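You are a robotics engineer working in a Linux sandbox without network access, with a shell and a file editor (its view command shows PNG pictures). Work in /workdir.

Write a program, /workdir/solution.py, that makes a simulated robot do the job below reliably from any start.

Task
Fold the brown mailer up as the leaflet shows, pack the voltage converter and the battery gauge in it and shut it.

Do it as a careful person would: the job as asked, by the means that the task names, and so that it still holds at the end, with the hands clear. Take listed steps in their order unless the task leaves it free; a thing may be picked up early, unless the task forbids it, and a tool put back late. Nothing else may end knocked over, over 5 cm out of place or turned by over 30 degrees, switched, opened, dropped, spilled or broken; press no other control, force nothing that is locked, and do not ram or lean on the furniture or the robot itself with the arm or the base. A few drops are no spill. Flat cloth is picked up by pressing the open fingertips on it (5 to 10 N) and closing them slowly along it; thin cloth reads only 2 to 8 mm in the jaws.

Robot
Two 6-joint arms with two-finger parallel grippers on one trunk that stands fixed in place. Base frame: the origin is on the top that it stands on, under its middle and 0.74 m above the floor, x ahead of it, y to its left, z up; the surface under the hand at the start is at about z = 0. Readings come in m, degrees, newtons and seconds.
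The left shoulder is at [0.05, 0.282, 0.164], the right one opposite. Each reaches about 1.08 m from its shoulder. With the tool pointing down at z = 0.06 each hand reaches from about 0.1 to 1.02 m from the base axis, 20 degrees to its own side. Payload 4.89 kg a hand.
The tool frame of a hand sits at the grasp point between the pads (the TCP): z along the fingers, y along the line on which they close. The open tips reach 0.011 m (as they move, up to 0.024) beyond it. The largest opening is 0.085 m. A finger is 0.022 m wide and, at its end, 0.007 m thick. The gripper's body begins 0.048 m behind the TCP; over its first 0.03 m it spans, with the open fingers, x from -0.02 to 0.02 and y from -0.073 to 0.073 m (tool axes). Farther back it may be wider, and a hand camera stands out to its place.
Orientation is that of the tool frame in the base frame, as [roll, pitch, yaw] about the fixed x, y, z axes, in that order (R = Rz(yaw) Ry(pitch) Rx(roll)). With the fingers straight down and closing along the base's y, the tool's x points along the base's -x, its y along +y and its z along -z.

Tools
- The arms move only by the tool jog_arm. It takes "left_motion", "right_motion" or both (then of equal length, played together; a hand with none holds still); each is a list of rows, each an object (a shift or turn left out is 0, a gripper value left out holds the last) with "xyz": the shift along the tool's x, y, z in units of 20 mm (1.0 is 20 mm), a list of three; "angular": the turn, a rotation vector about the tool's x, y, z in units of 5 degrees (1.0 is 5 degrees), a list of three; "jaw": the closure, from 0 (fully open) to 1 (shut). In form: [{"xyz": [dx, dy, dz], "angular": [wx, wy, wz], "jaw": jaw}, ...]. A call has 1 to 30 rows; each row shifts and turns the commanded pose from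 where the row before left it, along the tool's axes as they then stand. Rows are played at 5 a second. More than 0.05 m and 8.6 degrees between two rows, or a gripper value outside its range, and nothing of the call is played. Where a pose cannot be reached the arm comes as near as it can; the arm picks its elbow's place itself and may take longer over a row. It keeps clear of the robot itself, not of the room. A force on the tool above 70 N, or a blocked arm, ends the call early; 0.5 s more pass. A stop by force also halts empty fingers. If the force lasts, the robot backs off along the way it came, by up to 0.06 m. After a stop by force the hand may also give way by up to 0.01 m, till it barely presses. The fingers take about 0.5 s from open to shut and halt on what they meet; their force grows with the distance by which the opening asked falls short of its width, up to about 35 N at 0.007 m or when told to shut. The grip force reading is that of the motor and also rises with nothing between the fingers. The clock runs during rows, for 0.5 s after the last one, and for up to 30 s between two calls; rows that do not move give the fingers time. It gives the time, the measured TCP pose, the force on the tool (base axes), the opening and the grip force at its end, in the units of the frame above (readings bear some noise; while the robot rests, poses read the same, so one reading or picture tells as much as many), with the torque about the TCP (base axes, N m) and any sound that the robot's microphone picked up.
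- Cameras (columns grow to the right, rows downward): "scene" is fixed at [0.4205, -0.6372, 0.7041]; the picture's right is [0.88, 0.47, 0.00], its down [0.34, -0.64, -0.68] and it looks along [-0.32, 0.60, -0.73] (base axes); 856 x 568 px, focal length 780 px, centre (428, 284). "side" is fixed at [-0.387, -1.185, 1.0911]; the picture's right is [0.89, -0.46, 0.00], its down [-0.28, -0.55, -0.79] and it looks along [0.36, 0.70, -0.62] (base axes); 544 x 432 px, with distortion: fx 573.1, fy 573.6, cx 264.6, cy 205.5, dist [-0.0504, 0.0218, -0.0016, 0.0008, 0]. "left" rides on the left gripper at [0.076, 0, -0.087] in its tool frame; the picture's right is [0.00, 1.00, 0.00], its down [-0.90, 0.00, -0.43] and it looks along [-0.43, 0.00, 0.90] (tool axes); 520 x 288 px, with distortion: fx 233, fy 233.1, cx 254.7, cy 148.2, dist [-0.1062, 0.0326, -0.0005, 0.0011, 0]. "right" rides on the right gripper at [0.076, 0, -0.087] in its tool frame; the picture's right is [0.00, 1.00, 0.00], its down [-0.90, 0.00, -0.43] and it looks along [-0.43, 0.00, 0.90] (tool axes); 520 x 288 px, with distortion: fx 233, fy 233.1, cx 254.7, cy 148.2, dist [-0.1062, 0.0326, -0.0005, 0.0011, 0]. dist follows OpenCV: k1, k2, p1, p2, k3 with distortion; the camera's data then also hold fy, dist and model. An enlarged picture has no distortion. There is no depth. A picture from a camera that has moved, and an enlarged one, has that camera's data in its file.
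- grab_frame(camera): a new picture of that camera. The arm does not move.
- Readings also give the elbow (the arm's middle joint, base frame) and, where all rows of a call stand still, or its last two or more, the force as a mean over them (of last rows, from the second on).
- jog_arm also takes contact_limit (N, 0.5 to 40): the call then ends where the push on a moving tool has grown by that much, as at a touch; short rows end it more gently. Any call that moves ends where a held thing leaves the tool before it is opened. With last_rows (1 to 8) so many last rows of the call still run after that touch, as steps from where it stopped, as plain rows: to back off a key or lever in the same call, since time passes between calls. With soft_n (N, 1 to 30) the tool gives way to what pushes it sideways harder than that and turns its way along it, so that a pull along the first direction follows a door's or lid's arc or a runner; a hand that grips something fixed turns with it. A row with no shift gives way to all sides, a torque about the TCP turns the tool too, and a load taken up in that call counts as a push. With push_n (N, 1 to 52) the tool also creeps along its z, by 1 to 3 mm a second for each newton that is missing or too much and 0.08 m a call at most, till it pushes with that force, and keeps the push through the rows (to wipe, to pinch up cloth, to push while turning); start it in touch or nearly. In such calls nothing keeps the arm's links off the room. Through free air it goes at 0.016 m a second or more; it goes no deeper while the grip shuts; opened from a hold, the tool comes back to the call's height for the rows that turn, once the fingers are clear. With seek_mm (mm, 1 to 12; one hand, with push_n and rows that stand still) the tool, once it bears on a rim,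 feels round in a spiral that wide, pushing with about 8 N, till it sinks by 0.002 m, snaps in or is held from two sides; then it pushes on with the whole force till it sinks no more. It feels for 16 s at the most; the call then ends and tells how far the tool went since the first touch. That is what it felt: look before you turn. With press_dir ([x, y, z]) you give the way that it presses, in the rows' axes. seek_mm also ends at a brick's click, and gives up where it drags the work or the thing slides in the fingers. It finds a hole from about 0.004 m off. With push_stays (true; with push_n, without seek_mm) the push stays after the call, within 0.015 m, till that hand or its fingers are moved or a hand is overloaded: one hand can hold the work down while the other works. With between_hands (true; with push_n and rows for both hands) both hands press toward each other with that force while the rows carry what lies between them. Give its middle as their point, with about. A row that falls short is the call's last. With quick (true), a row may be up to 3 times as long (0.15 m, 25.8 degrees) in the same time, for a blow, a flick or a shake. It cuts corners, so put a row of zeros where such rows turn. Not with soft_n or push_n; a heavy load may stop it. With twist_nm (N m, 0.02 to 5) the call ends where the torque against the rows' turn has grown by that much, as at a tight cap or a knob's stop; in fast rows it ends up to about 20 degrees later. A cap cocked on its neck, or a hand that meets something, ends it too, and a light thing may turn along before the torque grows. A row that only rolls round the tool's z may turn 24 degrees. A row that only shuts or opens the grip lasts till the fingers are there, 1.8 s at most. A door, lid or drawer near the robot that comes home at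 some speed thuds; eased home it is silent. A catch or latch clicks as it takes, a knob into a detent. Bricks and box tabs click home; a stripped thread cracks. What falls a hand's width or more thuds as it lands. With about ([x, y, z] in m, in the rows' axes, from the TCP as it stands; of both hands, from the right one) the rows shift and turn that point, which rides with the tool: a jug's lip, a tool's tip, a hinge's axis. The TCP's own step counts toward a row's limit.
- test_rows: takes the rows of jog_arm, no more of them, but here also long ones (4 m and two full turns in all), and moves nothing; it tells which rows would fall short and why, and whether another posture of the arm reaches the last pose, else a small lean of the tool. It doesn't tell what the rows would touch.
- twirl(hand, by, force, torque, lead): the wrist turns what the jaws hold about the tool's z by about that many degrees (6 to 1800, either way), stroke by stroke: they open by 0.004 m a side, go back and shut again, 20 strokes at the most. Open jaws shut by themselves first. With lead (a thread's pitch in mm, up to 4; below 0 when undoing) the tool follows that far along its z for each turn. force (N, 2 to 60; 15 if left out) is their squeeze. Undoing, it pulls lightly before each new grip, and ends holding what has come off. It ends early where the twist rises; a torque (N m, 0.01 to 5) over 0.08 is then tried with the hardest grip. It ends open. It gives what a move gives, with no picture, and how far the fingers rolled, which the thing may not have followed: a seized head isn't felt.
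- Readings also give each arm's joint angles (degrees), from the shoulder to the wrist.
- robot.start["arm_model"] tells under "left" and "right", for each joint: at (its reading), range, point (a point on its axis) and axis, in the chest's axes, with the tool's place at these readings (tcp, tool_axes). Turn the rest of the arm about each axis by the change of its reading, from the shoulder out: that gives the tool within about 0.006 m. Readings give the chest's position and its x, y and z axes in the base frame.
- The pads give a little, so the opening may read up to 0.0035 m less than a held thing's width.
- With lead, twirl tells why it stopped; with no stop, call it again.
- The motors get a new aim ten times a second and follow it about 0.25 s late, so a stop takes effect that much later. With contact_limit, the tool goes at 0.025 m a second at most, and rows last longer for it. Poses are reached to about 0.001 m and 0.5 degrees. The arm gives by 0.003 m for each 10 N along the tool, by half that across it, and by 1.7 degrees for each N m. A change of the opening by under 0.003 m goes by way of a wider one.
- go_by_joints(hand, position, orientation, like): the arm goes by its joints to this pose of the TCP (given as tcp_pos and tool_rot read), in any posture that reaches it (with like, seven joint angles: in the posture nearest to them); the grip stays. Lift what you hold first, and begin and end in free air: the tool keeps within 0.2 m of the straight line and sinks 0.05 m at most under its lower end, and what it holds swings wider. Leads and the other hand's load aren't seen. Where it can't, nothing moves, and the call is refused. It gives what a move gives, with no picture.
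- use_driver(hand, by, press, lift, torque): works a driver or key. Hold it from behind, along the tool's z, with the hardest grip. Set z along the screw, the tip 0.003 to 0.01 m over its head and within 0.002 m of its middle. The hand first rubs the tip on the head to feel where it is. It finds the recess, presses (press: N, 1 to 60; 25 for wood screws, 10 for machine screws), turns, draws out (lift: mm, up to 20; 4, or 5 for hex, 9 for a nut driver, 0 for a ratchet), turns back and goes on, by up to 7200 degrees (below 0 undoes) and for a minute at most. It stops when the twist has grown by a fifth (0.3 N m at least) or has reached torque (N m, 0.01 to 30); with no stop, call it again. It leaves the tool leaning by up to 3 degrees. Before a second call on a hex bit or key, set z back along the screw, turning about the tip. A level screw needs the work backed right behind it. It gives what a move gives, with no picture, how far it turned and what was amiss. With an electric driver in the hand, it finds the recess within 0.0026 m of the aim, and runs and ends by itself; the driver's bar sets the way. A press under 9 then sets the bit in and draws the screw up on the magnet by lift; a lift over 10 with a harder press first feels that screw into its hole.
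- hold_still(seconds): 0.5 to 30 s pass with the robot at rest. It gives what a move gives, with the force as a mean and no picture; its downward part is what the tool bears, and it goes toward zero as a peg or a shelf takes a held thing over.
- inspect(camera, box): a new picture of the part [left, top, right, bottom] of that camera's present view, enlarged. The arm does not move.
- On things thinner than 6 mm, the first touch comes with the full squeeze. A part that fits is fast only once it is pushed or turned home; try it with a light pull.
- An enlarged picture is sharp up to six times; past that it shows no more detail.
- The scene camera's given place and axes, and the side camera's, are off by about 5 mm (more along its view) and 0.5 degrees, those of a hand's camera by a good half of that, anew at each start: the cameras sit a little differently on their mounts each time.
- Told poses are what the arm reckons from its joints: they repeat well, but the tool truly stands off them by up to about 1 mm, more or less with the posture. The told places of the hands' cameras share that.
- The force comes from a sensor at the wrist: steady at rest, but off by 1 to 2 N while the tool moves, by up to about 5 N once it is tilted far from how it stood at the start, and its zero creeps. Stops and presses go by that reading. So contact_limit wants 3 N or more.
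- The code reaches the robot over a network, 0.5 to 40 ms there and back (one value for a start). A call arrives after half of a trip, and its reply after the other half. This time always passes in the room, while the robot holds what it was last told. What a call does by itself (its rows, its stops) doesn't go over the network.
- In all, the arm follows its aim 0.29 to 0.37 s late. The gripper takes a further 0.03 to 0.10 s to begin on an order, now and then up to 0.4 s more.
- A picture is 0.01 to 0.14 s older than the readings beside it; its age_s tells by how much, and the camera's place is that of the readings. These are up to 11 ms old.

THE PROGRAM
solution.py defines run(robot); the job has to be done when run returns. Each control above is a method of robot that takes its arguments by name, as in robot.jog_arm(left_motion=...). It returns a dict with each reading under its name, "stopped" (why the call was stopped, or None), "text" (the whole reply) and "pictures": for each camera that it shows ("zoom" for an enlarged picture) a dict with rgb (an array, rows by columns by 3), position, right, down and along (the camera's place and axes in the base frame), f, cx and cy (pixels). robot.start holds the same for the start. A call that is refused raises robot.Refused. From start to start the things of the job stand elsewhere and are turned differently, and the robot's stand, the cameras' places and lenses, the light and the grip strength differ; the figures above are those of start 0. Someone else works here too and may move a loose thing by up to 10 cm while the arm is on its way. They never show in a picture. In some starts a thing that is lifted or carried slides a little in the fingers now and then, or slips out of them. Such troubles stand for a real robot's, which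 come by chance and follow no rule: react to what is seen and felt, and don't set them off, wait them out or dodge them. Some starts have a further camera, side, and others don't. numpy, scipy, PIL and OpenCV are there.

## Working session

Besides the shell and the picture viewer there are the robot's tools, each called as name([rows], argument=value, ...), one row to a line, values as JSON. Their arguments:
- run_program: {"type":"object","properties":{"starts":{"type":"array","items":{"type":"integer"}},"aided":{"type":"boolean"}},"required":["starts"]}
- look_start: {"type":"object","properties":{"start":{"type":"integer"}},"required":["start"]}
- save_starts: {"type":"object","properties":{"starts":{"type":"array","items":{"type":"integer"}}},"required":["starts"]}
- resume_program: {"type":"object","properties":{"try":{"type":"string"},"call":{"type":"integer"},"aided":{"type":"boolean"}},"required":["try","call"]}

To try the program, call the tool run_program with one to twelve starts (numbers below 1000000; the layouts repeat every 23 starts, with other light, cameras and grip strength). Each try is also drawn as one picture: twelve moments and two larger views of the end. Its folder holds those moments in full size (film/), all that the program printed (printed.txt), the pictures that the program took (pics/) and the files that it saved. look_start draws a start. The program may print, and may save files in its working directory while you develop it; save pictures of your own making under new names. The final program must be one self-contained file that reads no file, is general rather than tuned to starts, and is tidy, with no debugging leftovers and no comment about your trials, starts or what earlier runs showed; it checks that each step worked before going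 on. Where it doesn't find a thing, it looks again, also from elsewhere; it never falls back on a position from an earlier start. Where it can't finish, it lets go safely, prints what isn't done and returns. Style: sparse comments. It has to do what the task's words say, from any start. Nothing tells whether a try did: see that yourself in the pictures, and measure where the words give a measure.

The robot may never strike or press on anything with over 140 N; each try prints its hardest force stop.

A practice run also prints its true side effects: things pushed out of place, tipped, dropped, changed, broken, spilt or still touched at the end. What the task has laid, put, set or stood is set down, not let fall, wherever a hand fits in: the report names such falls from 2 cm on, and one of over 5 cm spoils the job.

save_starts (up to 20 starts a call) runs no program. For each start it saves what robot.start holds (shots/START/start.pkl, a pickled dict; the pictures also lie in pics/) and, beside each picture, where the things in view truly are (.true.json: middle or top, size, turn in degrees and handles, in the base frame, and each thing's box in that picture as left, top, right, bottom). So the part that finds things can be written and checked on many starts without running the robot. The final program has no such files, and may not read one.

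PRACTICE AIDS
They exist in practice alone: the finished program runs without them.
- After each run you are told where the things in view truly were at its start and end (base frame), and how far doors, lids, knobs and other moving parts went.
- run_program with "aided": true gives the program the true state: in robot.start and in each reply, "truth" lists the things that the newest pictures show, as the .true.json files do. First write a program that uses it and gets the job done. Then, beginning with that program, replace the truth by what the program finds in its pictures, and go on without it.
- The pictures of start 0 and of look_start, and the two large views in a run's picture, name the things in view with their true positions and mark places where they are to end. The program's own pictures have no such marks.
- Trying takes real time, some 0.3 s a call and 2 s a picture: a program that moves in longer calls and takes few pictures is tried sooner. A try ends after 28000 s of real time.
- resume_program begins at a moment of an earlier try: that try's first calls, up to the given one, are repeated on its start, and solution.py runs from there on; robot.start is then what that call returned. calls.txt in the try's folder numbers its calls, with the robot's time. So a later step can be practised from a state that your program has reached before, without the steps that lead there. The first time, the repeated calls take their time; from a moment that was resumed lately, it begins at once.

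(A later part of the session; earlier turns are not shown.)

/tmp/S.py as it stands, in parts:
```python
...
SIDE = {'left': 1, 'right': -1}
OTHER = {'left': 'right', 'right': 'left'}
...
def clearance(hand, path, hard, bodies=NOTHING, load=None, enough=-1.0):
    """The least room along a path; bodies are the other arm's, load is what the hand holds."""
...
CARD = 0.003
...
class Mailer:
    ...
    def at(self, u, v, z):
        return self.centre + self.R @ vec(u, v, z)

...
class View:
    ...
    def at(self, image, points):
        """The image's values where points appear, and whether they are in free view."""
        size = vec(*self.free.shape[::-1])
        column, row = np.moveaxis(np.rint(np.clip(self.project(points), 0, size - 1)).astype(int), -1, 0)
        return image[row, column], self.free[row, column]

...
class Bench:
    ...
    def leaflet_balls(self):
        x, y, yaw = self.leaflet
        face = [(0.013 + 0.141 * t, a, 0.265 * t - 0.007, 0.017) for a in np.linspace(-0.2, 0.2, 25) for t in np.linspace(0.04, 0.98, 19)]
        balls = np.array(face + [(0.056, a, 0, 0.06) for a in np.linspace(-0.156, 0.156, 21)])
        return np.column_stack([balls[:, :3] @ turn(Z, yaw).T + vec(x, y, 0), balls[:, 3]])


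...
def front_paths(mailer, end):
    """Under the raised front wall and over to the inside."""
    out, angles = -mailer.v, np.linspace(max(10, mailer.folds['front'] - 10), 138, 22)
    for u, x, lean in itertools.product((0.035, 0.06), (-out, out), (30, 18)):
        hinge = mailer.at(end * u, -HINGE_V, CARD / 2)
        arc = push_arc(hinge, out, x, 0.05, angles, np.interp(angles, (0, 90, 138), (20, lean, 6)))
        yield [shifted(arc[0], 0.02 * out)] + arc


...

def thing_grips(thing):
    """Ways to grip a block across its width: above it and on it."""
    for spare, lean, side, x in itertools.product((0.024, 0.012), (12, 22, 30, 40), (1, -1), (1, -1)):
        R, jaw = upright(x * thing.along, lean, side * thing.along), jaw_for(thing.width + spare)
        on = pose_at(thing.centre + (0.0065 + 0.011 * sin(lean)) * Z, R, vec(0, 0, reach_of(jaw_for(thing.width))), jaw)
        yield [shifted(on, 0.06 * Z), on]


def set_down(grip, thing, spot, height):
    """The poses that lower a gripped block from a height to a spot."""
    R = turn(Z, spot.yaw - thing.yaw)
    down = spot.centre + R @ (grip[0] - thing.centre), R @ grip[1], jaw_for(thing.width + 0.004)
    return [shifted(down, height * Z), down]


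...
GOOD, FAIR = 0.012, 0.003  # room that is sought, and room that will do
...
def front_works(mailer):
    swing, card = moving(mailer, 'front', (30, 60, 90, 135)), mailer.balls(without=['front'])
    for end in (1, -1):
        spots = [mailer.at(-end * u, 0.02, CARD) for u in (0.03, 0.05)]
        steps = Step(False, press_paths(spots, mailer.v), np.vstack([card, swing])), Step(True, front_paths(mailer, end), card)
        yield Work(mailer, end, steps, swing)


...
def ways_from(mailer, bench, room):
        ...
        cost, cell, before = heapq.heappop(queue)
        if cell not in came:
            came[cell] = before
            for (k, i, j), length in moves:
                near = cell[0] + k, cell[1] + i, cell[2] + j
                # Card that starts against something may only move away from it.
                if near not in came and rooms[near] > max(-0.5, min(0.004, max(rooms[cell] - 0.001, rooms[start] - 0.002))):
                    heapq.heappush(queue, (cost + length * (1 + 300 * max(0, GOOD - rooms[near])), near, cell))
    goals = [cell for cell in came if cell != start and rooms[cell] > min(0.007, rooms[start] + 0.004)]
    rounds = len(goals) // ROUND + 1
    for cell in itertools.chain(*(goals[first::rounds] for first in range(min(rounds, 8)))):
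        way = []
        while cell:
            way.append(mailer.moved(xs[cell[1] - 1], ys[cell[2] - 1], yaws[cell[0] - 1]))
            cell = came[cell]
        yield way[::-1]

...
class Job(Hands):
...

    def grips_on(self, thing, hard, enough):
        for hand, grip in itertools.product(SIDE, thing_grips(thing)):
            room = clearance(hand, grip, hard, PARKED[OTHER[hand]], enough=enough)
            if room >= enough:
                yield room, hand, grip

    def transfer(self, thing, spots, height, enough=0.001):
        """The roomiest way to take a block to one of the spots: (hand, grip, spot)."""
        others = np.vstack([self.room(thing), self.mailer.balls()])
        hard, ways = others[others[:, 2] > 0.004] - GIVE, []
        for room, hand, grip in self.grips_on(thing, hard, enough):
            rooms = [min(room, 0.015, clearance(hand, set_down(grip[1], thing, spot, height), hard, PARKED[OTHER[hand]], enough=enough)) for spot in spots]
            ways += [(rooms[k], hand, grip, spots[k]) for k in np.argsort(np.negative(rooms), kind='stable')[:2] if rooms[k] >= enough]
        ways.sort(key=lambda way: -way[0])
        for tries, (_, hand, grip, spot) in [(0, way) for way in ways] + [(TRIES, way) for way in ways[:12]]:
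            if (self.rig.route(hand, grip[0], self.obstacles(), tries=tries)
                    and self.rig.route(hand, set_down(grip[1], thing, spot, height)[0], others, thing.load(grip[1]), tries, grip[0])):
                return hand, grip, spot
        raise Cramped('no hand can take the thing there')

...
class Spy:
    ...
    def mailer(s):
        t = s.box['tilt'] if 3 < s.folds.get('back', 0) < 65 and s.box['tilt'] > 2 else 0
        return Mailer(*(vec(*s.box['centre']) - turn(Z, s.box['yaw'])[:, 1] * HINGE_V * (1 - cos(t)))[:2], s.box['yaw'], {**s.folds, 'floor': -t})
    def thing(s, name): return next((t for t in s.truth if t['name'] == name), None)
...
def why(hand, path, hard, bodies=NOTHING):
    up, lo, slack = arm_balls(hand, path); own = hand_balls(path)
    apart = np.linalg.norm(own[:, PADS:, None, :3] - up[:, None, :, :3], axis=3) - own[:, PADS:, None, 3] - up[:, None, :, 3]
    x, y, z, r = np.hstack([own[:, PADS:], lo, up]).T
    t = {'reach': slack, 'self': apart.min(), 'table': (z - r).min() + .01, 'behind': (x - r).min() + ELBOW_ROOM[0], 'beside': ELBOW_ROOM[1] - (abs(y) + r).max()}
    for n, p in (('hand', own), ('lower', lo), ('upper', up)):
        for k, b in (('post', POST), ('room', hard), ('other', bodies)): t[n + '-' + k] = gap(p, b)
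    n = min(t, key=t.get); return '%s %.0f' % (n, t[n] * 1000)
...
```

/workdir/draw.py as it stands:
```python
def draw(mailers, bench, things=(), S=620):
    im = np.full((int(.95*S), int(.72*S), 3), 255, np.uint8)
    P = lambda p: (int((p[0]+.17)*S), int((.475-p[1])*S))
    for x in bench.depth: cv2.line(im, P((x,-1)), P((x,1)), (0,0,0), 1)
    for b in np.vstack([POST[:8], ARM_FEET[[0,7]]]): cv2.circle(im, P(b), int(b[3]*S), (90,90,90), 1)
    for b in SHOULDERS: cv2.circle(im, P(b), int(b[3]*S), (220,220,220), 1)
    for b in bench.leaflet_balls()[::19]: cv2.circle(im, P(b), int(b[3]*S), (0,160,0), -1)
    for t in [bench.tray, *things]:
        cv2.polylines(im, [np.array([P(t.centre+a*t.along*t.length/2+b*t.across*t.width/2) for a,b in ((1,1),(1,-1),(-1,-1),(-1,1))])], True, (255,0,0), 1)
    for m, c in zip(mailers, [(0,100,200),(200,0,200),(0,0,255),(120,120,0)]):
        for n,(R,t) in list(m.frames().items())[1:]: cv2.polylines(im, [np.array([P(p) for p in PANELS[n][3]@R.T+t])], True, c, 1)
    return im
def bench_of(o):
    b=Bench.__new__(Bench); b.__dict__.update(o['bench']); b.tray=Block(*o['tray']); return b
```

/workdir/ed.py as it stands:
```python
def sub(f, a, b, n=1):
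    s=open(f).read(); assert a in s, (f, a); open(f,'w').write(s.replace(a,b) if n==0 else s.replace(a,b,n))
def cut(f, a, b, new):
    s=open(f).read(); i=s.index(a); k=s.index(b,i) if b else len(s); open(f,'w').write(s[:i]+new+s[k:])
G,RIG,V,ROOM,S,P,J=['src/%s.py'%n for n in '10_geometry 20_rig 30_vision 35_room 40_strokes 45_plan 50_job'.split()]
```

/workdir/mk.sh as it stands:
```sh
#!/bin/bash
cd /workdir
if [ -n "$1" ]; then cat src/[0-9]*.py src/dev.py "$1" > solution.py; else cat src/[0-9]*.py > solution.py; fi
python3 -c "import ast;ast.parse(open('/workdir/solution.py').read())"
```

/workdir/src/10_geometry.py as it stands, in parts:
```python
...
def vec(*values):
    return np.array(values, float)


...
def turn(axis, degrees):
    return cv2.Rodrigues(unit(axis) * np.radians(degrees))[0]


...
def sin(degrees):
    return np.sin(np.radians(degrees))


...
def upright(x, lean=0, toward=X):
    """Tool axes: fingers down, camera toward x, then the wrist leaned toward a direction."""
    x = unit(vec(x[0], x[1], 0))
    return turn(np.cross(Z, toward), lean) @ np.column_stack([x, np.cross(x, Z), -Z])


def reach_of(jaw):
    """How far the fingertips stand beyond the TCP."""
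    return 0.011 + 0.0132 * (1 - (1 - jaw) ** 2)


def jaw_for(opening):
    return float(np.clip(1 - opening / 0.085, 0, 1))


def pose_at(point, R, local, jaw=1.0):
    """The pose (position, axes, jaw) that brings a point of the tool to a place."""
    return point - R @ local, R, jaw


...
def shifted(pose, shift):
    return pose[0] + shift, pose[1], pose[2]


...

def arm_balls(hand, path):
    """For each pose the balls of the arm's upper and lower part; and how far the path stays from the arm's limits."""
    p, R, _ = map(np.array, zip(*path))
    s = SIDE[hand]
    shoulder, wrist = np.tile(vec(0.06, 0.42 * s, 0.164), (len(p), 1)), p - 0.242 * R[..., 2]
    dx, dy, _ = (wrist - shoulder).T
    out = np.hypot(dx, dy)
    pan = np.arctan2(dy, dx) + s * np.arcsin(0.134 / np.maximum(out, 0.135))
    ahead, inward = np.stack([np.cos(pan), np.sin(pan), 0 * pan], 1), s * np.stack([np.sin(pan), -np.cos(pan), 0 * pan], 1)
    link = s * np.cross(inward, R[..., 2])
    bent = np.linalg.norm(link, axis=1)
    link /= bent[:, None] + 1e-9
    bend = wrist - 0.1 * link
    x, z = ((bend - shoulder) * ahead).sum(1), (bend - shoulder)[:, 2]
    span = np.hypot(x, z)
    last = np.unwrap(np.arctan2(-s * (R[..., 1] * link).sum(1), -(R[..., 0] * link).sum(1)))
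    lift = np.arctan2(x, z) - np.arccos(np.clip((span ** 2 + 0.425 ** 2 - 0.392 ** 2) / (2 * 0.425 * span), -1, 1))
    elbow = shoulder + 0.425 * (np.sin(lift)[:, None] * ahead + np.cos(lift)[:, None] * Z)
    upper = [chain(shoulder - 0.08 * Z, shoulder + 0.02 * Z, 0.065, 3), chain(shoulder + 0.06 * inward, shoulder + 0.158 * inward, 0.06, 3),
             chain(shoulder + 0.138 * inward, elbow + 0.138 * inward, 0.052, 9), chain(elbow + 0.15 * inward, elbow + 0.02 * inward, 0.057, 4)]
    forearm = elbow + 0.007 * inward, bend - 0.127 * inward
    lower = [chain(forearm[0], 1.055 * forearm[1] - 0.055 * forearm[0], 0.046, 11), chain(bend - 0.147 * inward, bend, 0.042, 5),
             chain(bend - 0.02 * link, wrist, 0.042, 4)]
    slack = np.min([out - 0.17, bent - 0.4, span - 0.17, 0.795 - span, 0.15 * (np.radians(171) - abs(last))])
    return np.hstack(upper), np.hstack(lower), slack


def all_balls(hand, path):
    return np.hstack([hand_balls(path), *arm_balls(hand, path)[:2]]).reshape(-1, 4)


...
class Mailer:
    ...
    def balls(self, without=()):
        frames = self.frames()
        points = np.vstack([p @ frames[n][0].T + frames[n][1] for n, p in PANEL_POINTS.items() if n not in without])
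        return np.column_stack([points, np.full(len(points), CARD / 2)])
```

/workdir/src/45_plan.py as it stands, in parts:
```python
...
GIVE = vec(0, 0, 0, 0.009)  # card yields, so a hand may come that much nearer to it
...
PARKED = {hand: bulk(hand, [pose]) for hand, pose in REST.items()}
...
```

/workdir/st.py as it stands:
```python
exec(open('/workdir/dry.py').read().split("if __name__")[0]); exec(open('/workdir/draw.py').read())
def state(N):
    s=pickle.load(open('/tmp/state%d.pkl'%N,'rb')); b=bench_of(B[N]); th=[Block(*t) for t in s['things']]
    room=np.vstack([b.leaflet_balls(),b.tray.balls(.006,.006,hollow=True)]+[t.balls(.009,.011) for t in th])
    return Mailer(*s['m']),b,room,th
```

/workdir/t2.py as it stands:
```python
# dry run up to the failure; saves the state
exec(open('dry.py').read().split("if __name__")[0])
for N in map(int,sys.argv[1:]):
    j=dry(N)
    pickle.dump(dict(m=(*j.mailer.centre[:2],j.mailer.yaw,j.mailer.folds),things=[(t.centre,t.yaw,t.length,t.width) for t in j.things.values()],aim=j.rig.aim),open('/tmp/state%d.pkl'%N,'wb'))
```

View /workdir/v.png

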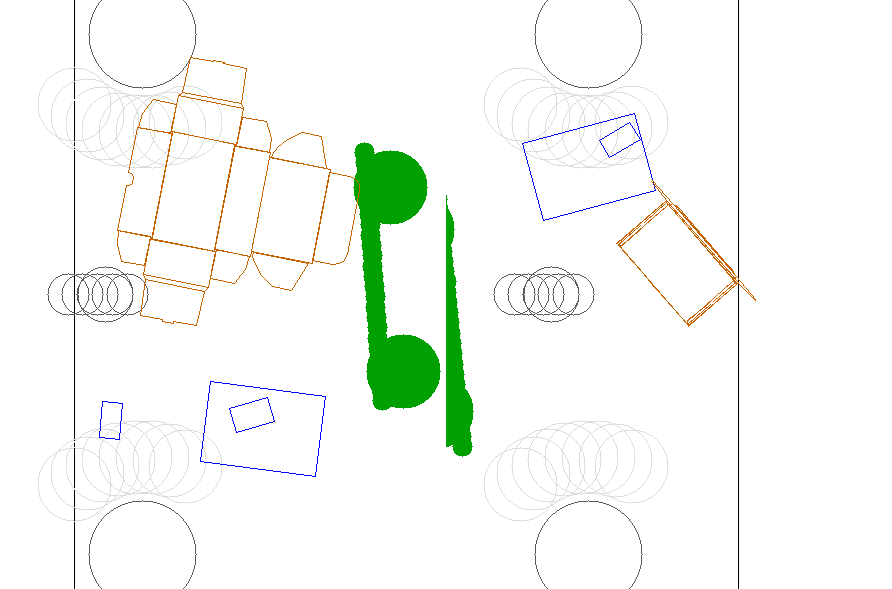

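```bash
cd /workdir; export OMP_NUM_THREADS=1; cat > /tmp/m.py <<'E'
exec(open('/workdir/st.py').read())
src=open('/workdir/src/10_geometry.py').read(); f=src[src.index('def arm_balls'):src.index('def all_balls')].replace('def arm_balls','def terms').replace("return np.hstack(upper), np.hstack(lower), slack","return np.round([out.min(),bent.min(),span.min(),span.max(),np.degrees(abs(last)).max()],3)")
exec(f)
m,b,room,th=state(7)
t=th[0]; room=np.vstack([b.leaflet_balls(),b.tray.balls(.006,.006,hollow=True),m.balls()]); hard=room[room[:,2]>.004]-GIVE
for g,k in zip(thing_grips(t),itertools.product((0.024, 0.012), (12, 22, 30, 40), (1, -1), (1, -1))):
    if k[0]==.012: print(k,terms('left',g),why('left',g,hard,PARKED['right']))
print()
for lean,side,slant,x in itertools.product((22,30,40,50),(1,-1),(10,20),(1,-1)):
    R=turn(t.along,slant)@upright(x*t.along,lean,side*t.along); on=pose_at(t.centre+(0.0065+.011*sin(lean))*Z,R,vec(0,0,reach_of(jaw_for(t.width))),jaw_for(t.width+.012)); g=[shifted(on,.06*Z),on]
    print(lean,side,slant,x,terms('left',g),why('left',g,hard,PARKED['right']))
E
python /tmp/m.py; cat a.txt
```

```text
(0.012, 12, 1, 1) [  0.173   0.993   0.121   0.181 144.762] behind -120
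(0.012, 12, 1, -1) [ 0.173  0.993  0.121  0.181 35.238] behind -120
(0.012, 12, -1, 1) [  0.199   0.979   0.11    0.166 102.335] beside -63
(0.012, 12, -1, -1) [ 0.199  0.979  0.11   0.166 77.665] beside -63
(0.012, 22, 1, 1) [  0.181   0.988   0.129   0.188 156.869] behind -86
(0.012, 22, 1, -1) [ 0.181  0.988  0.129  0.188 23.131] behind -86
(0.012, 22, -1, 1) [ 0.225  0.927  0.124  0.174 86.416] beside -68
(0.012, 22, -1, -1) [ 0.225  0.927  0.124  0.174 93.584] beside -68
(0.012, 30, 1, 1) [  0.193   0.986   0.135   0.192 163.164] behind -49
(0.012, 30, 1, -1) [ 0.193  0.986  0.135  0.192 16.836] self -62
(0.012, 30, -1, 1) [ 0.247  0.873  0.141  0.185 75.052] beside -40
(0.012, 30, -1, -1) [  0.247   0.873   0.141   0.185 104.948] beside -40
(0.012, 40, 1, 1) [  0.213   0.986   0.145   0.196 168.351] self -31
(0.012, 40, 1, -1) [ 0.213  0.986  0.145  0.196 11.649] self -63
(0.012, 40, -1, 1) [ 0.276  0.804  0.167  0.204 61.937] reach -3
(0.012, 40, -1, -1) [  0.276   0.804   0.167   0.204 118.063] reach -3

22 1 10 1 [  0.222   0.994   0.153   0.206 140.619] behind -31
22 1 10 -1 [ 0.222  0.994  0.153  0.206 39.381] behind -31
22 1 20 1 [  0.262   0.998   0.186   0.231 129.637] hand-room 11
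22 1 20 -1 [ 0.262  0.998  0.186  0.231 50.363] hand-room 11
22 -1 10 1 [ 0.259  0.93   0.163  0.208 87.156] beside -16
22 -1 10 -1 [ 0.259  0.93   0.163  0.208 92.844] beside -16
22 -1 20 1 [ 0.294  0.932  0.202  0.241 87.718] hand-room 18
22 -1 20 -1 [ 0.294  0.932  0.202  0.241 92.282] hand-room 18
30 1 10 1 [  0.229   0.991   0.159   0.21  147.536] reach -11
30 1 10 -1 [ 0.229  0.991  0.159  0.21  32.464] self -16
30 1 20 1 [  0.265   0.995   0.19    0.233 135.877] hand-room 10
30 1 20 -1 [ 0.265  0.995  0.19   0.233 44.123] hand-room 10
30 -1 10 1 [ 0.276  0.887  0.177  0.217 77.856] beside 7
30 -1 10 -1 [  0.276   0.887   0.177   0.217 102.144] beside 7
30 -1 20 1 [ 0.307  0.896  0.213  0.248 80.119] hand-room 18
30 -1 20 -1 [ 0.307  0.896  0.213  0.248 99.881] hand-room 20
40 1 10 1 [  0.242   0.988   0.169   0.214 154.245] self -10
40 1 10 -1 [ 0.242  0.988  0.169  0.214 25.755] self -19
40 1 20 1 [  0.272   0.991   0.197   0.235 142.52 ] hand-room 8
40 1 20 -1 [ 0.272  0.991  0.197  0.235 37.48 ] hand-room 8
40 -1 10 1 [ 0.299  0.827  0.198  0.231 66.705] hand-room 15
40 -1 10 -1 [  0.299   0.827   0.198   0.231 113.295] hand-room 15
40 -1 20 1 [ 0.323  0.844  0.228  0.259 70.762] hand-room 20
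40 -1 20 -1 [  0.323   0.844   0.228   0.259 109.238] hand-room 20
50 1 10 1 [  0.256   0.987   0.181   0.218 159.243] self -9
50 1 10 -1 [ 0.256  0.987  0.181  0.218 20.757] self -16
50 1 20 1 [  0.279   0.988   0.204   0.237 147.909] self 4
50 1 20 -1 [ 0.279  0.988  0.204  0.237 32.091] self 4
50 -1 10 1 [ 0.32   0.769  0.221  0.248 55.801] hand-room 15
50 -1 10 -1 [  0.32    0.769   0.221   0.248 124.199] hand-room 2
50 -1 20 1 [ 0.338  0.79   0.246  0.27  61.406] hand-room 19
50 -1 20 -1 [  0.338   0.79    0.246   0.27  118.594] hand-room 1
0 (15,13,-64) | clpl [l (30,-34)] | prwa L09 | fowa L-10 | crwa ->l(14,11,-59) L-16 | fowa ->r(19,9,-24) R+9 | roen ->r(23,4,-69) R+5 ->l(30,15,86) R-18 | papa R06 [r (29,13)] L06 [l (30,18)] | bewi R-19 ->l(32,14,76) L+17 | befl ->l(28,11,76) R-14 | shli R-8 cpu 248 t 989
16 (14,8,-101) | clpl [r (30,-32)] | prwa ->l(14,17,-101) L014 | fowa FAIL the hands find no room to work @arrange<fold_front<dry cpu 18 t 96
```

```bash
cd /workdir; export OMP_NUM_THREADS=1; cat > /tmp/p.py <<'E'
import sys; sys.path.insert(0,'/workdir')
from ed import *
sub(P,"spots = [mailer.at(-end * u, 0.02, CARD) for u in (0.03, 0.05)]","spots = [mailer.at(end * u, 0.02, CARD) for u in (-0.03, 0.03, 0.065)]")
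sub(S,"itertools.product((0.035, 0.06), (-out, out), (30, 18))","itertools.product((0.035, 0.06), (-out, out), (30, 18, 8))")
sub(P,"rooms[cell] > min(0.007, rooms[start] + 0.004)]","rooms[cell] > min(0.007, rooms[start] - 0.001)]")
cut(S,"def thing_grips(thing):","def set_down",'''def thing_grips(thing, slants):
    """Ways to grip a block across its width: above it and on it."""
    for spare, lean, side, x, slant in itertools.product((0.024, 0.012), (12, 22, 30, 40), (1, -1), (1, -1), slants):
        R, jaw = turn(thing.along, slant) @ upright(x * thing.along, lean, side * thing.along), jaw_for(thing.width + spare)
        height = 0.0065 + 0.011 * sin(lean) + 0.015 * abs(sin(slant))
        on = pose_at(thing.centre + height * Z, R, vec(0, 0, reach_of(jaw_for(thing.width))), jaw)
        yield [shifted(on, 0.06 * Z), on]


''')
cut(J,"    def grips_on(self","    def transfer(",'''    def grips_on(self, thing, hard, enough, slants=(0,)):
        """(room, hand, grip) of each grip on a block that has enough room."""
        grips = itertools.product(SIDE, thing_grips(thing, slants))
        rated = [(clearance(hand, grip, hard, PARKED[OTHER[hand]], enough=enough), hand, grip) for hand, grip in grips]
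        return [entry for entry in rated if entry[0] >= enough]

''')
sub(J,"in self.grips_on(thing, hard, enough):","in self.grips_on(thing, hard, FAIR) or self.grips_on(thing, hard, enough, (0, 10, -10)):")
E
python /tmp/p.py; ./mk.sh e0.py; cp solution.py /tmp/S.py; cat a.txt | tail -2; pkill -f t2.py; (python t2.py 16 4 11 > a.txt &); python t2.py 18 7 > b.txt; sleep 60; cat a.txt b.txt
```

```text
0 (15,13,-64) | clpl [l (30,-34)] | prwa L09 | fowa L-10 | crwa ->l(14,11,-59) L-16 | fowa ->r(19,9,-24) R+9 | roen ->r(23,4,-69) R+5 ->l(30,15,86) R-18 | papa R06 [r (29,13)] L06 [l (30,18)] | bewi R-19 ->l(32,14,76) L+17 | befl ->l(28,11,76) R-14 | shli R-8 cpu 248 t 989
16 (14,8,-101) | clpl [r (30,-32)] | prwa ->l(14,17,-101) L014 | fowa FAIL the hands find no room to work @arrange<fold_front<dry cpu 18 t 96
16 (14,8,-101) | clpl [r (30,-32)] | prwa ->l(14,17,-101) L014 | fowa ->l(13,16,-101) L+4 | crwa ->l(13,15,-101) ->l(12,11,-86) L-7 | fowa ->r(18,9,-31) R+3 | roen ->r(23,-2,-56) ->r(28,-8,-56) ->r(37,-16,-51) L-9 ->r(36,-17,124) NOLOOK L+17 | papa R06 [r (37,-19)] ->r(34,-10,99) R04 [l (33,-7)] | bewi ->l(33,-10,99) L+15 ->l(33,-12,114) R-20 | befl ->l(30,-5,94) R-14 | shli L+8 cpu 383 t 1228
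18 (14,11,-101) | clpl | prwa ->l(14,17,-101) L013 | fowa ->l(14,16,-101) L+5 | crwa ->l(14,14,-106) ->l(12,12,-81) L-9 | fowa ->r(19,5,-26) R+10 | roen ->r(25,10,-76) R+3 ->l(31,14,74) R-12 | papa [l (26,-34)] L07 [l (30,11)] R04 [r (32,16)] | bewi L+18 R-12 | befl ->l(24,7,84) R-14 | shli L+8 cpu 300 t 1059
7 (20,-10,106) | clpl | prwa L019 | fowa L-20 | crwa ->l(22,-7,226) L-20 | fowa L-10 | roen ->l(23,-4,231) L-10 ->r(24,2,296) R+18 | papa L06 [l (24,4)] [l (24,30)] L04 [l (26,-0)] | bewi R+20 ->r(22,-0,281) L-11 | befl L-14 | shli R+7 cpu 81 t 925
```

```bash
cd /workdir; export OMP_NUM_THREADS=1; cat a.txt | tail -2; pkill -f t2.py; ./mk.sh e.py; cat lg.sh
```

```text
16 (14,8,-101) | clpl [r (30,-32)] | prwa ->l(14,17,-101) L014 | fowa ->l(13,16,-101) L+4 | crwa ->l(13,15,-101) ->l(12,11,-86) L-7 | fowa ->r(18,9,-31) R+3 | roen ->r(23,-2,-56) ->r(28,-8,-56) ->r(37,-16,-51) L-9 ->r(36,-17,124) NOLOOK L+17 | papa R06 [r (37,-19)] ->r(34,-10,99) R04 [l (33,-7)] | bewi ->l(33,-10,99) L+15 ->l(33,-12,114) R-20 | befl ->l(30,-5,94) R-14 | shli L+8 cpu 383 t 1228
4 (16,-12,92) | clpl | prwa L019 | fowa R-20 | crwa ->l(22,-22,12) L+20 | fowa ->r(21,-11,-73) L-20 | roen ->r(21,-10,-93) ->r(24,-6,-123) L-13 ->r(24,2,-58) R+18 | papa L06 [l (23,4)] L04 [l (26,-0)] | bewi R+19 ->r(20,-4,-73) L-20 | befl ->r(20,0,-88) R+14 | shli ->r(17,-1,-68) R+8 cpu 71 t 1083
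#!/bin/bash
# lg.sh run [from] [width]: the lines of a log that tell of something unusual
python3 - "$@" <<'PY'
import sys,re
run=sys.argv[1]; a=int(sys.argv[2]) if len(sys.argv)>2 else 0; w=int(sys.argv[3]) if len(sys.argv)>3 else 130; b=int(sys.argv[4]) if len(sys.argv)>4 else 10**6
n=0; last=None; out=[]
for l in open('runs/%s/log.txt'%run):
    l=l.rstrip(); m=re.match(r' *\[(\d+)\]',l)
    if m: n=int(m[1])
    if n<a or n>b: continue
    l=re.sub(r",? ?'hardest press[^']*'",'',l); l=re.sub(r' t=\d+','',l); l=re.sub(r' +',' ',l); l=re.sub(r' cpu \d+','',l).strip()
    l=re.sub(r'(t[+-]=(8\d|90|79) i[+-]=(9\d|100))|be[+-]=-[23]\d','',l); l=re.sub(r' +',' ',l)
    l=l.replace('out of reach, approached as far as the arm can','OOR').replace('the force on the tool ','F ')
    if re.search(r'stops so far|confirm agree|^File|Traceback|heard: click|run_path|\] \[\]$|^\^|^raise |changed by as much|held thing left',l): continue
    if re.match(r'\[\d+\] [a-z]*ing[a-z ]*$',l): continue
    m=re.match(r'\[\d+\] seen err (\S+) (\S+) (\S+) moved (\S+) (\S+) (\S+) agree (\S+) \| true(.*)\| est(.*)',l)
    if m and max(abs(float(x)) for x in m.groups()[:3])<2 and max(abs(float(x)) for x in m.groups()[3:6])<8 and float(m[7])>.2 and not m[9].strip(): continue
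    if l.startswith('[') and ' slide ' in l: l=l[:l.index(']')+1]+' slide'
    k=re.sub(r'[-\d.]+','',l)
    if k==last and not 'plan' in l: continue
    last=k; out.append(l[:w])
s=''
for l in out:
    l=re.sub(r'^(\[\d+\]) plan (.)\w+ (\S+) room (\S+) \[(.*)\]',lambda m:'%s P %s%s r%s %s'%(m[1],m[2],m[3],m[4],m[5].replace(' ','')),l)
    s+=(' ; ' if (' P ' in l or l.endswith('slide')) and s else '\n')+l
print(s.strip())
PY
```

run_program(starts=[1,2,3,5,6,9,13,14], aided=true)

```text
start 1: the program ran to its end; ended at 1636 s after 533 calls; force stops 0; side effects: none; picture: runs/055_start1/film.png
truly, at the start (base frame, m): brown mailer middle [0.217, -0.124, 0.002], turned 110.0 degrees; voltage converter middle [0.095, 0.209, 0.012], turned -68.0 degrees; brown mailer inside top [0.214, -0.125, 0.003], turned 110.0 degrees; battery gauge middle [0.33, 0.281, 0.009], turned 140.0 degrees; brown mailer left front ear middle [0.328, -0.198, 0.002], turned to -0.0 degrees (shut 90.0, open 0.0); brown mailer front wall middle [0.293, -0.097, 0.002], turned to 0.0 degrees (shut 90.0, open 0.0); brown mailer left inner wall middle [0.279, -0.296, 0.002], turned to -0.0 degrees (shut 90.0, open 0.0); brown mailer left wall top middle [0.268, -0.266, 0.002], turned to -0.0 degrees (shut 90.0, open 0.0)
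truly, at the end (base frame, m): brown mailer middle [0.325, 0.038, 0.002], turned 135.0 degrees; voltage converter middle [0.34, 0.015, 0.011], turned 45.0 degrees; brown mailer inside top [0.322, 0.035, 0.003], turned 135.0 degrees; battery gauge middle [0.295, 0.049, 0.012], turned -137.0 degrees
truly, parts that move: brown mailer left front ear turns from 90 (shut) to 0 (open) degrees: -0 at the start, -1.4 to 150 on the way, 89.4 at the end; brown mailer front wall turns from 90 (shut) to 0 (open) degrees: 0 at the start, 0 to 134.9 on the way, 90 at the end; brown mailer left inner wall turns from 90 (shut) to 0 (open) degrees: -0 at the start, -0 to 109.4 on the way, 96.2 at the end; brown mailer left wall top turns from 90 (shut) to 0 (open) degrees: -0 at the start, -0 to 83.4 on the way, 83 at the end; brown mailer right inner wall turns from 90 (shut) to 0 (open) degrees: -0 at the start, -0 to 111 on the way, 90.2 at the end; brown mailer right front ear turns from 90 (shut) to 0 (open) degrees: -0 at the start, -1.2 to 153.6 on the way, 89.4 at the end; brown mailer right wall top turns from 90 (shut) to 0 (open) degrees: -0 at the start, -0 to 94.3 on the way, 89.1 at the end; brown mailer right outer wall turns from 90 (shut) to 0 (open) degrees: -0 at the start, -0.1 to 90.4 on the way, 89.5 at the end
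DONE

start 2: the program ran to its end; ended at 948 s after 319 calls; force stops 0; side effects: none; picture: runs/055_start2/film.png
truly, at the start (base frame, m): brown mailer middle [0.159, -0.083, 0.002], turned 74.0 degrees; voltage converter middle [0.089, 0.209, 0.012], turned 3.0 degrees; brown mailer inside top [0.155, -0.082, 0.003], turned 74.0 degrees; battery gauge middle [0.221, 0.349, 0.009], turned 39.0 degrees; brass thumb nut middle [0.115, 0.962, 0.11], turned 90.0 degrees; motor end cover middle [0.115, 1.0, 0.092], turned 90.0 degrees; burnt brushplate middle [0.1, 0.81, 0.008], turned 102.0 degrees; brass thumb nut middle [0.115, 1.038, 0.11], turned 90.0 degrees; brown mailer right front ear middle [0.265, -0.001, 0.002], turned to -0.0 degrees (shut 90.0, open 0.0); brown mailer front wall middle [0.237, -0.105, 0.002], turned to 0.0 degrees (shut 90.0, open 0.0)
truly, at the end (base frame, m): brown mailer middle [0.236, 0.016, 0.002], turned -60.0 degrees; voltage converter middle [0.089, 0.209, 0.012], turned 3.0 degrees; brown mailer inside top [0.239, 0.018, 0.003], turned -60.0 degrees; battery gauge middle [0.221, 0.349, 0.009], turned 39.0 degrees; brown mailer left lid wing middle [0.236, 0.129, 0.111], turned to 0.4 degrees (shut 90.0, open 0.0); brown mailer left wall top middle [0.194, 0.09, 0.061], turned to 80.3 degrees (shut 90.0, open 0.0); blue parts tray middle [0.049, 0.225, 0.006], turned 110.0 degrees; brown mailer left back ear middle [0.22, 0.105, 0.031], turned to 89.4 degrees (shut 90.0, open 0.0); brown mailer left outer wall middle [0.192, 0.093, 0.031], turned to 89.6 degrees (shut 90.0, open 0.0); brown mailer left inner wall middle [0.195, 0.086, 0.033], turned to 98.9 degrees (shut 90.0, open 0.0);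 brown mailer left front ear middle [0.168, 0.075, 0.03], turned to 89.4 degrees (shut 90.0, open 0.0); brown mailer tuck flap middle [0.288, 0.045, 0.186], turned to -0.9 degrees (shut 90.0, open 0.0); brown mailer lid middle [0.285, 0.044, 0.11], turned to 0.6 degrees (shut 90.0, open 0.0); brown mailer back wall middle [0.282, 0.042, 0.031], turned to 87.2 degrees (shut 90.0, open 0.0); brown mailer front wall middle [0.191, -0.01, 0.031], turned to 88.8 degrees (shut 90.0, open 0.0); brown mailer right lid wing middle [0.334, -0.042, 0.111], turned to 0.0 degrees (shut 90.0, open 0.0)
truly, parts that move: brown mailer right front ear turns from 90 (shut) to 0 (open) degrees: -0 at the start, -1.4 to 153.5 on the way, 89.4 at the end; brown mailer front wall turns from 90 (shut) to 0 (open) degrees: 0 at the start, 0 to 135 on the way, 88.8 at the end; brown mailer right inner wall turns from 90 (shut) to 0 (open) degrees: 0 at the start, -0.6 to 110.5 on the way, 89.7 at the end; brown mailer right wall top turns from 90 (shut) to 0 (open) degrees: 0 at the start, -0.9 to 89.6 on the way, 89.6 at the end; brown mailer right outer wall turns from 90 (shut) to 0 (open) degrees: -0 at the start, -0.1 to 90 on the way, 89.5 at the end; brown mailer right back ear turns from 90 (shut) to 0 (open) degrees: -0 at the start, -56.3 to 155.3 on the way, 89.4 at the end; brown mailer right lid wing turns from 90 (shut) to 0 (open) degrees: -0 at the start, -0 to -0 on the way, 0 at the end; brown mailer back wall turns from 90 (shut) to 0 (open) degrees: 0 at the start, -0.1 to 155.6 on the way, 87.2 at the end
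FAIL RuntimeError('a hand cannot reach its place')

start 3: the program ran to its end; ended at 1419 s after 496 calls; force stops 0; side effects: none; picture: runs/055_start3/film.png
truly, at the start (base frame, m): brown mailer middle [0.226, -0.02, 0.002], turned 69.0 degrees; voltage converter middle [0.269, 0.182, 0.011], turned 172.0 degrees; brown mailer inside top [0.222, -0.019, 0.003], turned 69.0 degrees; battery gauge middle [0.224, 0.34, 0.009], turned -95.0 degrees; brass thumb nut middle [0.115, 0.962, 0.11], turned 90.0 degrees; burnt brushplate middle [0.1, 0.81, 0.008], turned 102.0 degrees; brown mailer right front ear middle [0.339, 0.052, 0.002], turned to -0.0 degrees (shut 90.0, open 0.0); motor end cover middle [0.115, 1.0, 0.092], turned 90.0 degrees; brown mailer front wall middle [0.301, -0.049, 0.002], turned to -0.0 degrees (shut 90.0, open 0.0); brass thumb nut middle [0.115, 1.038, 0.11], turned 90.0 degrees; brown mailer right wall top middle [0.28, 0.121, 0.002], turned to -0.0 degrees (shut 90.0, open 0.0); brown mailer right outer wall middle [0.268, 0.09, 0.002], turned to 0.0 degrees (shut 90.0, open 0.0); brown mailer right inner wall middle [0.292, 0.151, 0.002], turned to -0.0 degrees (shut 90.0, open 0.0)
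truly, at the end (base frame, m): brown mailer middle [0.262, 0.094, 0.002], turned 111.0 degrees; voltage converter middle [0.268, 0.071, 0.011], turned -159.0 degrees; brown mailer inside top [0.258, 0.093, 0.003], turned 111.0 degrees; battery gauge middle [0.271, 0.367, 0.009], turned -44.0 degrees; brown mailer right front ear middle [0.258, 0.184, 0.029], turned to 89.4 degrees (shut 90.0, open 0.0); brown mailer right wall top middle [0.231, 0.173, 0.061], turned to 88.4 degrees (shut 90.0, open 0.0); brown mailer right outer wall middle [0.23, 0.177, 0.031], turned to 89.5 degrees (shut 90.0, open 0.0); brown mailer right inner wall middle [0.233, 0.17, 0.032], turned to 90.9 degrees (shut 90.0, open 0.0); brown mailer right back ear middle [0.203, 0.162, 0.031], turned to 89.4 degrees (shut 90.0, open 0.0); brown mailer right lid wing middle [0.172, 0.165, 0.111], turned to 0.4 degrees (shut 90.0, open 0.0); brown mailer front wall middle [0.309, 0.112, 0.031], turned to 91.3 degrees (shut 90.0, open 0.0); blue parts tray middle [0.073, 0.255, 0.006], turned 98.0 degrees; brown mailer lid middle [0.208, 0.073, 0.11], turned to -0.1 degrees (shut 90.0, open 0.0); brown mailer back wall middle [0.212, 0.075, 0.031], turned to 86.6 degrees (shut 90.0, open 0.0); brown mailer tuck flap middle [0.203, 0.071, 0.186], turned to 0.2 degrees (shut 90.0, open 0.0); brown mailer left front ear middle [0.319, 0.025, 0.029], turned to 89.5 degrees (shut 90.0, open 0.0)
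truly, parts that move: brown mailer right front ear turns from 90 (shut) to 0 (open) degrees: -0 at the start, -1.2 to 151 on the way, 89.4 at the end; brown mailer front wall turns from 90 (shut) to 0 (open) degrees: -0 at the start, -0 to 134.9 on the way, 91.3 at the end; brown mailer right wall top turns from 90 (shut) to 0 (open) degrees: -0 at the start, -0 to 89.2 on the way, 88.4 at the end; brown mailer right outer wall turns from 90 (shut) to 0 (open) degrees: 0 at the start, -2 to 90.3 on the way, 89.5 at the end; brown mailer right inner wall turns from 90 (shut) to 0 (open) degrees: -0 at the start, -0 to 110.1 on the way, 90.9 at the end; brown mailer right back ear turns from 90 (shut) to 0 (open) degrees: 0 at the start, -53.2 to 154.7 on the way, 89.4 at the end; brown mailer right lid wing turns from 90 (shut) to 0 (open) degrees: 0 at the start, 0 to 0.8 on the way, 0.4 at the end; brown mailer back wall turns from 90 (shut) to 0 (open) degrees: 0 at the start, 0 to 154.6 on the way, 86.6 at the end
FAIL RuntimeError('the fingers did not close on the thing')

start 5: the program ran to its end; ended at 1414 s after 481 calls; force stops 0; side effects: none; picture: runs/055_start5/film.png
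truly, at the start (base frame, m): brown mailer middle [0.195, -0.178, 0.002], turned 114.0 degrees; voltage converter middle [0.213, 0.263, 0.012], turned -37.0 degrees; brown mailer inside top [0.191, -0.179, 0.003], turned 114.0 degrees; battery gauge middle [0.166, 0.088, 0.009], turned -56.0 degrees; brown mailer left inner wall middle [0.268, -0.345, 0.002], turned to -0.0 degrees (shut 90.0, open 0.0); brown mailer left front ear middle [0.311, -0.244, 0.002], turned to -0.0 degrees (shut 90.0, open 0.0); brown mailer left wall top middle [0.256, -0.316, 0.002], turned to -0.0 degrees (shut 90.0, open 0.0); brown mailer left outer wall middle [0.242, -0.286, 0.002], turned to -0.0 degrees (shut 90.0, open 0.0); blue parts tray middle [0.247, 0.237, 0.006], turned 71.0 degrees
truly, at the end (base frame, m): brown mailer middle [0.308, -0.081, 0.002], turned -87.0 degrees; voltage converter middle [0.307, -0.05, 0.011], turned -177.0 degrees; brown mailer inside top [0.312, -0.081, 0.003], turned -87.0 degrees; battery gauge middle [0.317, -0.108, 0.012], turned 3.0 degrees
truly, parts that move: brown mailer left inner wall turns from 90 (shut) to 0 (open) degrees: -0 at the start, -0 to 108.5 on the way, 96.8 at the end; brown mailer left front ear turns from 90 (shut) to 0 (open) degrees: -0 at the start, -1.5 to 152.1 on the way, 89.4 at the end; brown mailer left wall top turns from 90 (shut) to 0 (open) degrees: -0 at the start, -0 to 82.9 on the way, 82.5 at the end; brown mailer left outer wall turns from 90 (shut) to 0 (open) degrees: -0 at the start, -11.2 to 90.4 on the way, 89.6 at the end; brown mailer right inner wall turns from 90 (shut) to 0 (open) degrees: -0 at the start, -0 to 109.9 on the way, 98.2 at the end; brown mailer right front ear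 turns from 90 (shut) to 0 (open) degrees: -0 at the start, -1.5 to 149.5 on the way, 89.4 at the end; brown mailer front wall turns from 90 (shut) to 0 (open) degrees: 0 at the start, 0 to 135.1 on the way, 85.9 at the end; brown mailer right outer wall turns from 90 (shut) to 0 (open) degrees: -0 at the start, -0.2 to 90.3 on the way, 89.6 at the end
DONE

start 6: the program ran to its end; ended at 1968 s after 637 calls; force stops 0; side effects: none; picture: runs/055_start6/film.png
truly, at the start (base frame, m): brown mailer middle [0.159, 0.144, 0.002], turned -99.0 degrees; voltage converter middle [0.225, -0.22, 0.012], turned 11.0 degrees; brown mailer inside top [0.163, 0.144, 0.003], turned -99.0 degrees; battery gauge middle [0.226, -0.134, 0.009], turned 118.0 degrees; mailer leaflet middle [0.488, -0.087, 0.134], turned -98.0 degrees; brown mailer right lid wing middle [0.302, 0.022, 0.002], turned to 0.0 degrees (shut 90.0, open 0.0); blue parts tray middle [0.192, -0.26, 0.006], turned -62.0 degrees; brown mailer tuck flap middle [0.392, 0.108, 0.002], turned to -0.1 degrees (shut 90.0, open 0.0); brown mailer right back ear middle [0.221, 0.026, 0.002], turned to 0.0 degrees (shut 90.0, open 0.0); brown mailer left lid wing middle [0.333, 0.217, 0.002], turned to 0.0 degrees (shut 90.0, open 0.0); brown mailer lid middle [0.317, 0.119, 0.002], turned to 0.0 degrees (shut 90.0, open 0.0); brown mailer right inner wall middle [0.13, -0.036, 0.002], turned to -0.0 degrees (shut 90.0, open 0.0); brown mailer right wall top middle [0.135, -0.005, 0.002], turned to -0.0 degrees (shut 90.0, open 0.0)
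truly, at the end (base frame, m): brown mailer middle [0.327, 0.066, 0.002], turned -88.0 degrees; battery gauge middle [0.333, 0.039, 0.012], turned -176.0 degrees
truly, parts that move: brown mailer right lid wing turns from 90 (shut) to 0 (open) degrees: 0 at the start, -4.6 to 160.9 on the way, 92.6 at the end; brown mailer tuck flap turns from 90 (shut) to 0 (open) degrees: -0.1 at the start, -0.6 to 137.1 on the way, 88.5 at the end; brown mailer right back ear turns from 90 (shut) to 0 (open) degrees: 0 at the start, -55.3 to 156.3 on the way, 89.5 at the end; brown mailer left lid wing turns from 90 (shut) to 0 (open) degrees: 0 at the start, 0 to 164.9 on the way, 94.5 at the end; brown mailer lid turns from 90 (shut) to 0 (open) degrees: 0 at the start, -3.9 to 94.4 on the way, 91.1 at the end; brown mailer right inner wall turns from 90 (shut) to 0 (open) degrees: -0 at the start, -0 to 111.3 on the way, 95.9 at the end; brown mailer right wall top turns from 90 (shut) to 0 (open) degrees: -0 at the start, -0 to 85.3 on the way, 83.4 at the end; brown mailer left back ear turns from 90 (shut) to 0 (open) degrees: -0 at the start, -55.3 to 153.1 on the way, 89.4 at the end
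DONE

start 9: the program ran to its end; ended at 1688 s after 569 calls; force stops 0; side effects: none; picture: runs/055_start9/film.png
truly, at the start (base frame, m): brown mailer middle [0.188, -0.078, 0.002], turned 108.0 degrees; voltage converter middle [0.036, 0.147, 0.008], turned -115.0 degrees; brown mailer inside top [0.184, -0.079, 0.003], turned 108.0 degrees; battery gauge middle [0.095, 0.259, 0.013], turned -106.0 degrees; brown mailer left front ear middle [0.297, -0.156, 0.002], turned to -0.0 degrees (shut 90.0, open 0.0); brown mailer front wall middle [0.265, -0.053, 0.002], turned to 0.0 degrees (shut 90.0, open 0.0); brown mailer left wall top middle [0.235, -0.222, 0.002], turned to -0.0 degrees (shut 90.0, open 0.0); brown mailer left outer wall middle [0.225, -0.19, 0.002], turned to -0.0 degrees (shut 90.0, open 0.0); brown mailer left inner wall middle [0.244, -0.252, 0.002], turned to -0.0 degrees (shut 90.0, open 0.0); burnt brushplate middle [0.1, 0.81, 0.008], turned 102.0 degrees; brown mailer right front ear middle [0.231, 0.049, 0.002], turned to -0.0 degrees (shut 90.0, open 0.0)
truly, at the end (base frame, m): brown mailer middle [0.289, 0.011, 0.002], turned -79.0 degrees; voltage converter middle [0.299, -0.021, 0.011], turned -164.0 degrees; brown mailer inside top [0.293, 0.012, 0.003], turned -79.0 degrees; battery gauge middle [0.288, 0.038, 0.012], turned -167.0 degrees
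truly, parts that move: brown mailer left front ear turns from 90 (shut) to 0 (open) degrees: -0 at the start, -1.7 to 152.7 on the way, 89.4 at the end; brown mailer front wall turns from 90 (shut) to 0 (open) degrees: 0 at the start, 0 to 135.2 on the way, 89.2 at the end; brown mailer left wall top turns from 90 (shut) to 0 (open) degrees: -0 at the start, -0 to 94.8 on the way, 93.7 at the end; brown mailer left outer wall turns from 90 (shut) to 0 (open) degrees: -0 at the start, -0 to 90.4 on the way, 89.5 at the end; brown mailer left inner wall turns from 90 (shut) to 0 (open) degrees: -0 at the start, -0 to 109.8 on the way, 85.6 at the end; brown mailer right front ear turns from 90 (shut) to 0 (open) degrees: -0 at the start, -1.7 to 154 on the way, 89.4 at the end; brown mailer right inner wall turns from 90 (shut) to 0 (open) degrees: -0 at the start, -0 to 109.5 on the way, 92.9 at the end; brown mailer right wall top turns from 90 (shut) to 0 (open) degrees: -0 at the start, -0 to 87.7 on the way, 86.4 at the end
DONE

start 13: the program ran to its end; ended at 1923 s after 609 calls; force stops 0; side effects: none; picture: runs/055_start13/film.png
truly, at the start (base frame, m): brown mailer middle [0.15, -0.161, 0.002], turned 55.0 degrees; voltage converter middle [0.013, 0.202, 0.012], turned -146.0 degrees; brown mailer inside top [0.147, -0.159, 0.003], turned 55.0 degrees; battery gauge middle [0.232, 0.104, 0.009], turned 5.0 degrees; brown mailer right inner wall middle [0.255, -0.012, 0.002], turned to -0.0 degrees (shut 90.0, open 0.0); brown mailer right front ear middle [0.277, -0.119, 0.002], turned to -0.0 degrees (shut 90.0, open 0.0); brown mailer right wall top middle [0.237, -0.038, 0.002], turned to -0.0 degrees (shut 90.0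, open 0.0); brown mailer right outer wall middle [0.218, -0.065, 0.002], turned to -0.0 degrees (shut 90.0, open 0.0)
truly, at the end (base frame, m): brown mailer middle [0.195, -0.024, 0.002], turned -82.0 degrees; voltage converter middle [0.199, 0.006, 0.011], turned -175.0 degrees; brown mailer inside top [0.199, -0.024, 0.003], turned -82.0 degrees; battery gauge middle [0.201, -0.052, 0.012], turned -170.0 degrees
truly, parts that move: brown mailer right inner wall turns from 90 (shut) to 0 (open) degrees: -0 at the start, -0 to 107.5 on the way, 96.3 at the end; brown mailer right front ear turns from 90 (shut) to 0 (open) degrees: -0 at the start, -0.8 to 152.2 on the way, 89.4 at the end; brown mailer right wall top turns from 90 (shut) to 0 (open) degrees: -0 at the start, -0 to 84.3 on the way, 83 at the end; brown mailer right outer wall turns from 90 (shut) to 0 (open) degrees: -0 at the start, -0 to 90 on the way, 89.6 at the end; brown mailer right back ear turns from 90 (shut) to 0 (open) degrees: 0 at the start, -60.6 to 159.1 on the way, 89.5 at the end; brown mailer right lid wing turns from 90 (shut) to 0 (open) degrees: 0 at the start, 0 to 157.1 on the way, 89.7 at the end; brown mailer front wall turns from 90 (shut) to 0 (open) degrees: 0 at the start, 0 to 134.7 on the way, 89.6 at the end; brown mailer back wall turns from 90 (shut) to 0 (open) degrees: -0 at the start, -0 to 156.9 on the way, 90.8 at the end
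DONE

start 14: the program ran to its end; ended at 1401 s after 478 calls; force stops 0; side effects: none; picture: runs/055_start14/film.png
truly, at the start (base frame, m): brown mailer middle [0.28, -0.08, 0.002], turned 88.0 degrees; voltage converter middle [0.043, 0.15, 0.008], turned 25.0 degrees; brown mailer inside top [0.276, -0.079, 0.003], turned 88.0 degrees; battery gauge middle [0.346, 0.107, 0.011], turned 119.0 degrees; brown mailer left front ear middle [0.357, -0.189, 0.002], turned to -0.0 degrees (shut 90.0, open 0.0); brown mailer front wall middle [0.361, -0.082, 0.002], turned to 0.0 degrees (shut 90.0, open 0.0); brown mailer left inner wall middle [0.275, -0.262, 0.002], turned to 0.0 degrees (shut 90.0, open 0.0); brown mailer left wall top middle [0.276, -0.23, 0.002], turned to 0.0 degrees (shut 90.0, open 0.0); brown mailer left outer wall middle [0.277, -0.198, 0.002], turned to -0.0 degrees (shut 90.0, open 0.0); brown mailer right inner wall middle [0.285, 0.103, 0.002], turned to 0.0 degrees (shut 90.0, open 0.0); brown mailer right front ear middle [0.363, 0.026, 0.002], turned to -0.0 degrees (shut 90.0, open 0.0); brown mailer right wall top middle [0.284, 0.071, 0.002], turned to -0.0 degrees (shut 90.0, open 0.0); brown mailer right outer wall middle [0.283, 0.038, 0.002], turned to -0.0 degrees (shut 90.0, open 0.0)
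truly, at the end (base frame, m): brown mailer middle [0.236, -0.014, 0.002], turned -103.0 degrees; voltage converter middle [0.24, 0.016, 0.011], turned -15.0 degrees; brown mailer inside top [0.24, -0.015, 0.003], turned -103.0 degrees; battery gauge middle [0.229, -0.041, 0.012], turned 171.0 degrees
truly, parts that move: brown mailer left front ear turns from 90 (shut) to 0 (open) degrees: -0 at the start, -1.4 to 151.6 on the way, 89.4 at the end; brown mailer front wall turns from 90 (shut) to 0 (open) degrees: 0 at the start, 0 to 135 on the way, 89.1 at the end; brown mailer left inner wall turns from 90 (shut) to 0 (open) degrees: 0 at the start, 0 to 110.2 on the way, 94.7 at the end; brown mailer left wall top turns from 90 (shut) to 0 (open) degrees: 0 at the start, 0 to 85.4 on the way, 84.6 at the end; brown mailer left outer wall turns from 90 (shut) to 0 (open) degrees: -0 at the start, -0 to 90.4 on the way, 89.5 at the end; brown mailer right inner wall turns from 90 (shut) to 0 (open) degrees: 0 at the start, 0 to 110.5 on the way, 97.6 at the end; brown mailer right front ear turns from 90 (shut) to 0 (open) degrees: -0 at the start, -1.4 to 153.9 on the way, 89.4 at the end; brown mailer right wall top turns from 90 (shut) to 0 (open) degrees: -0 at the start, -0.1 to 82.4 on the way, 81.6 at the end
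DONE
```

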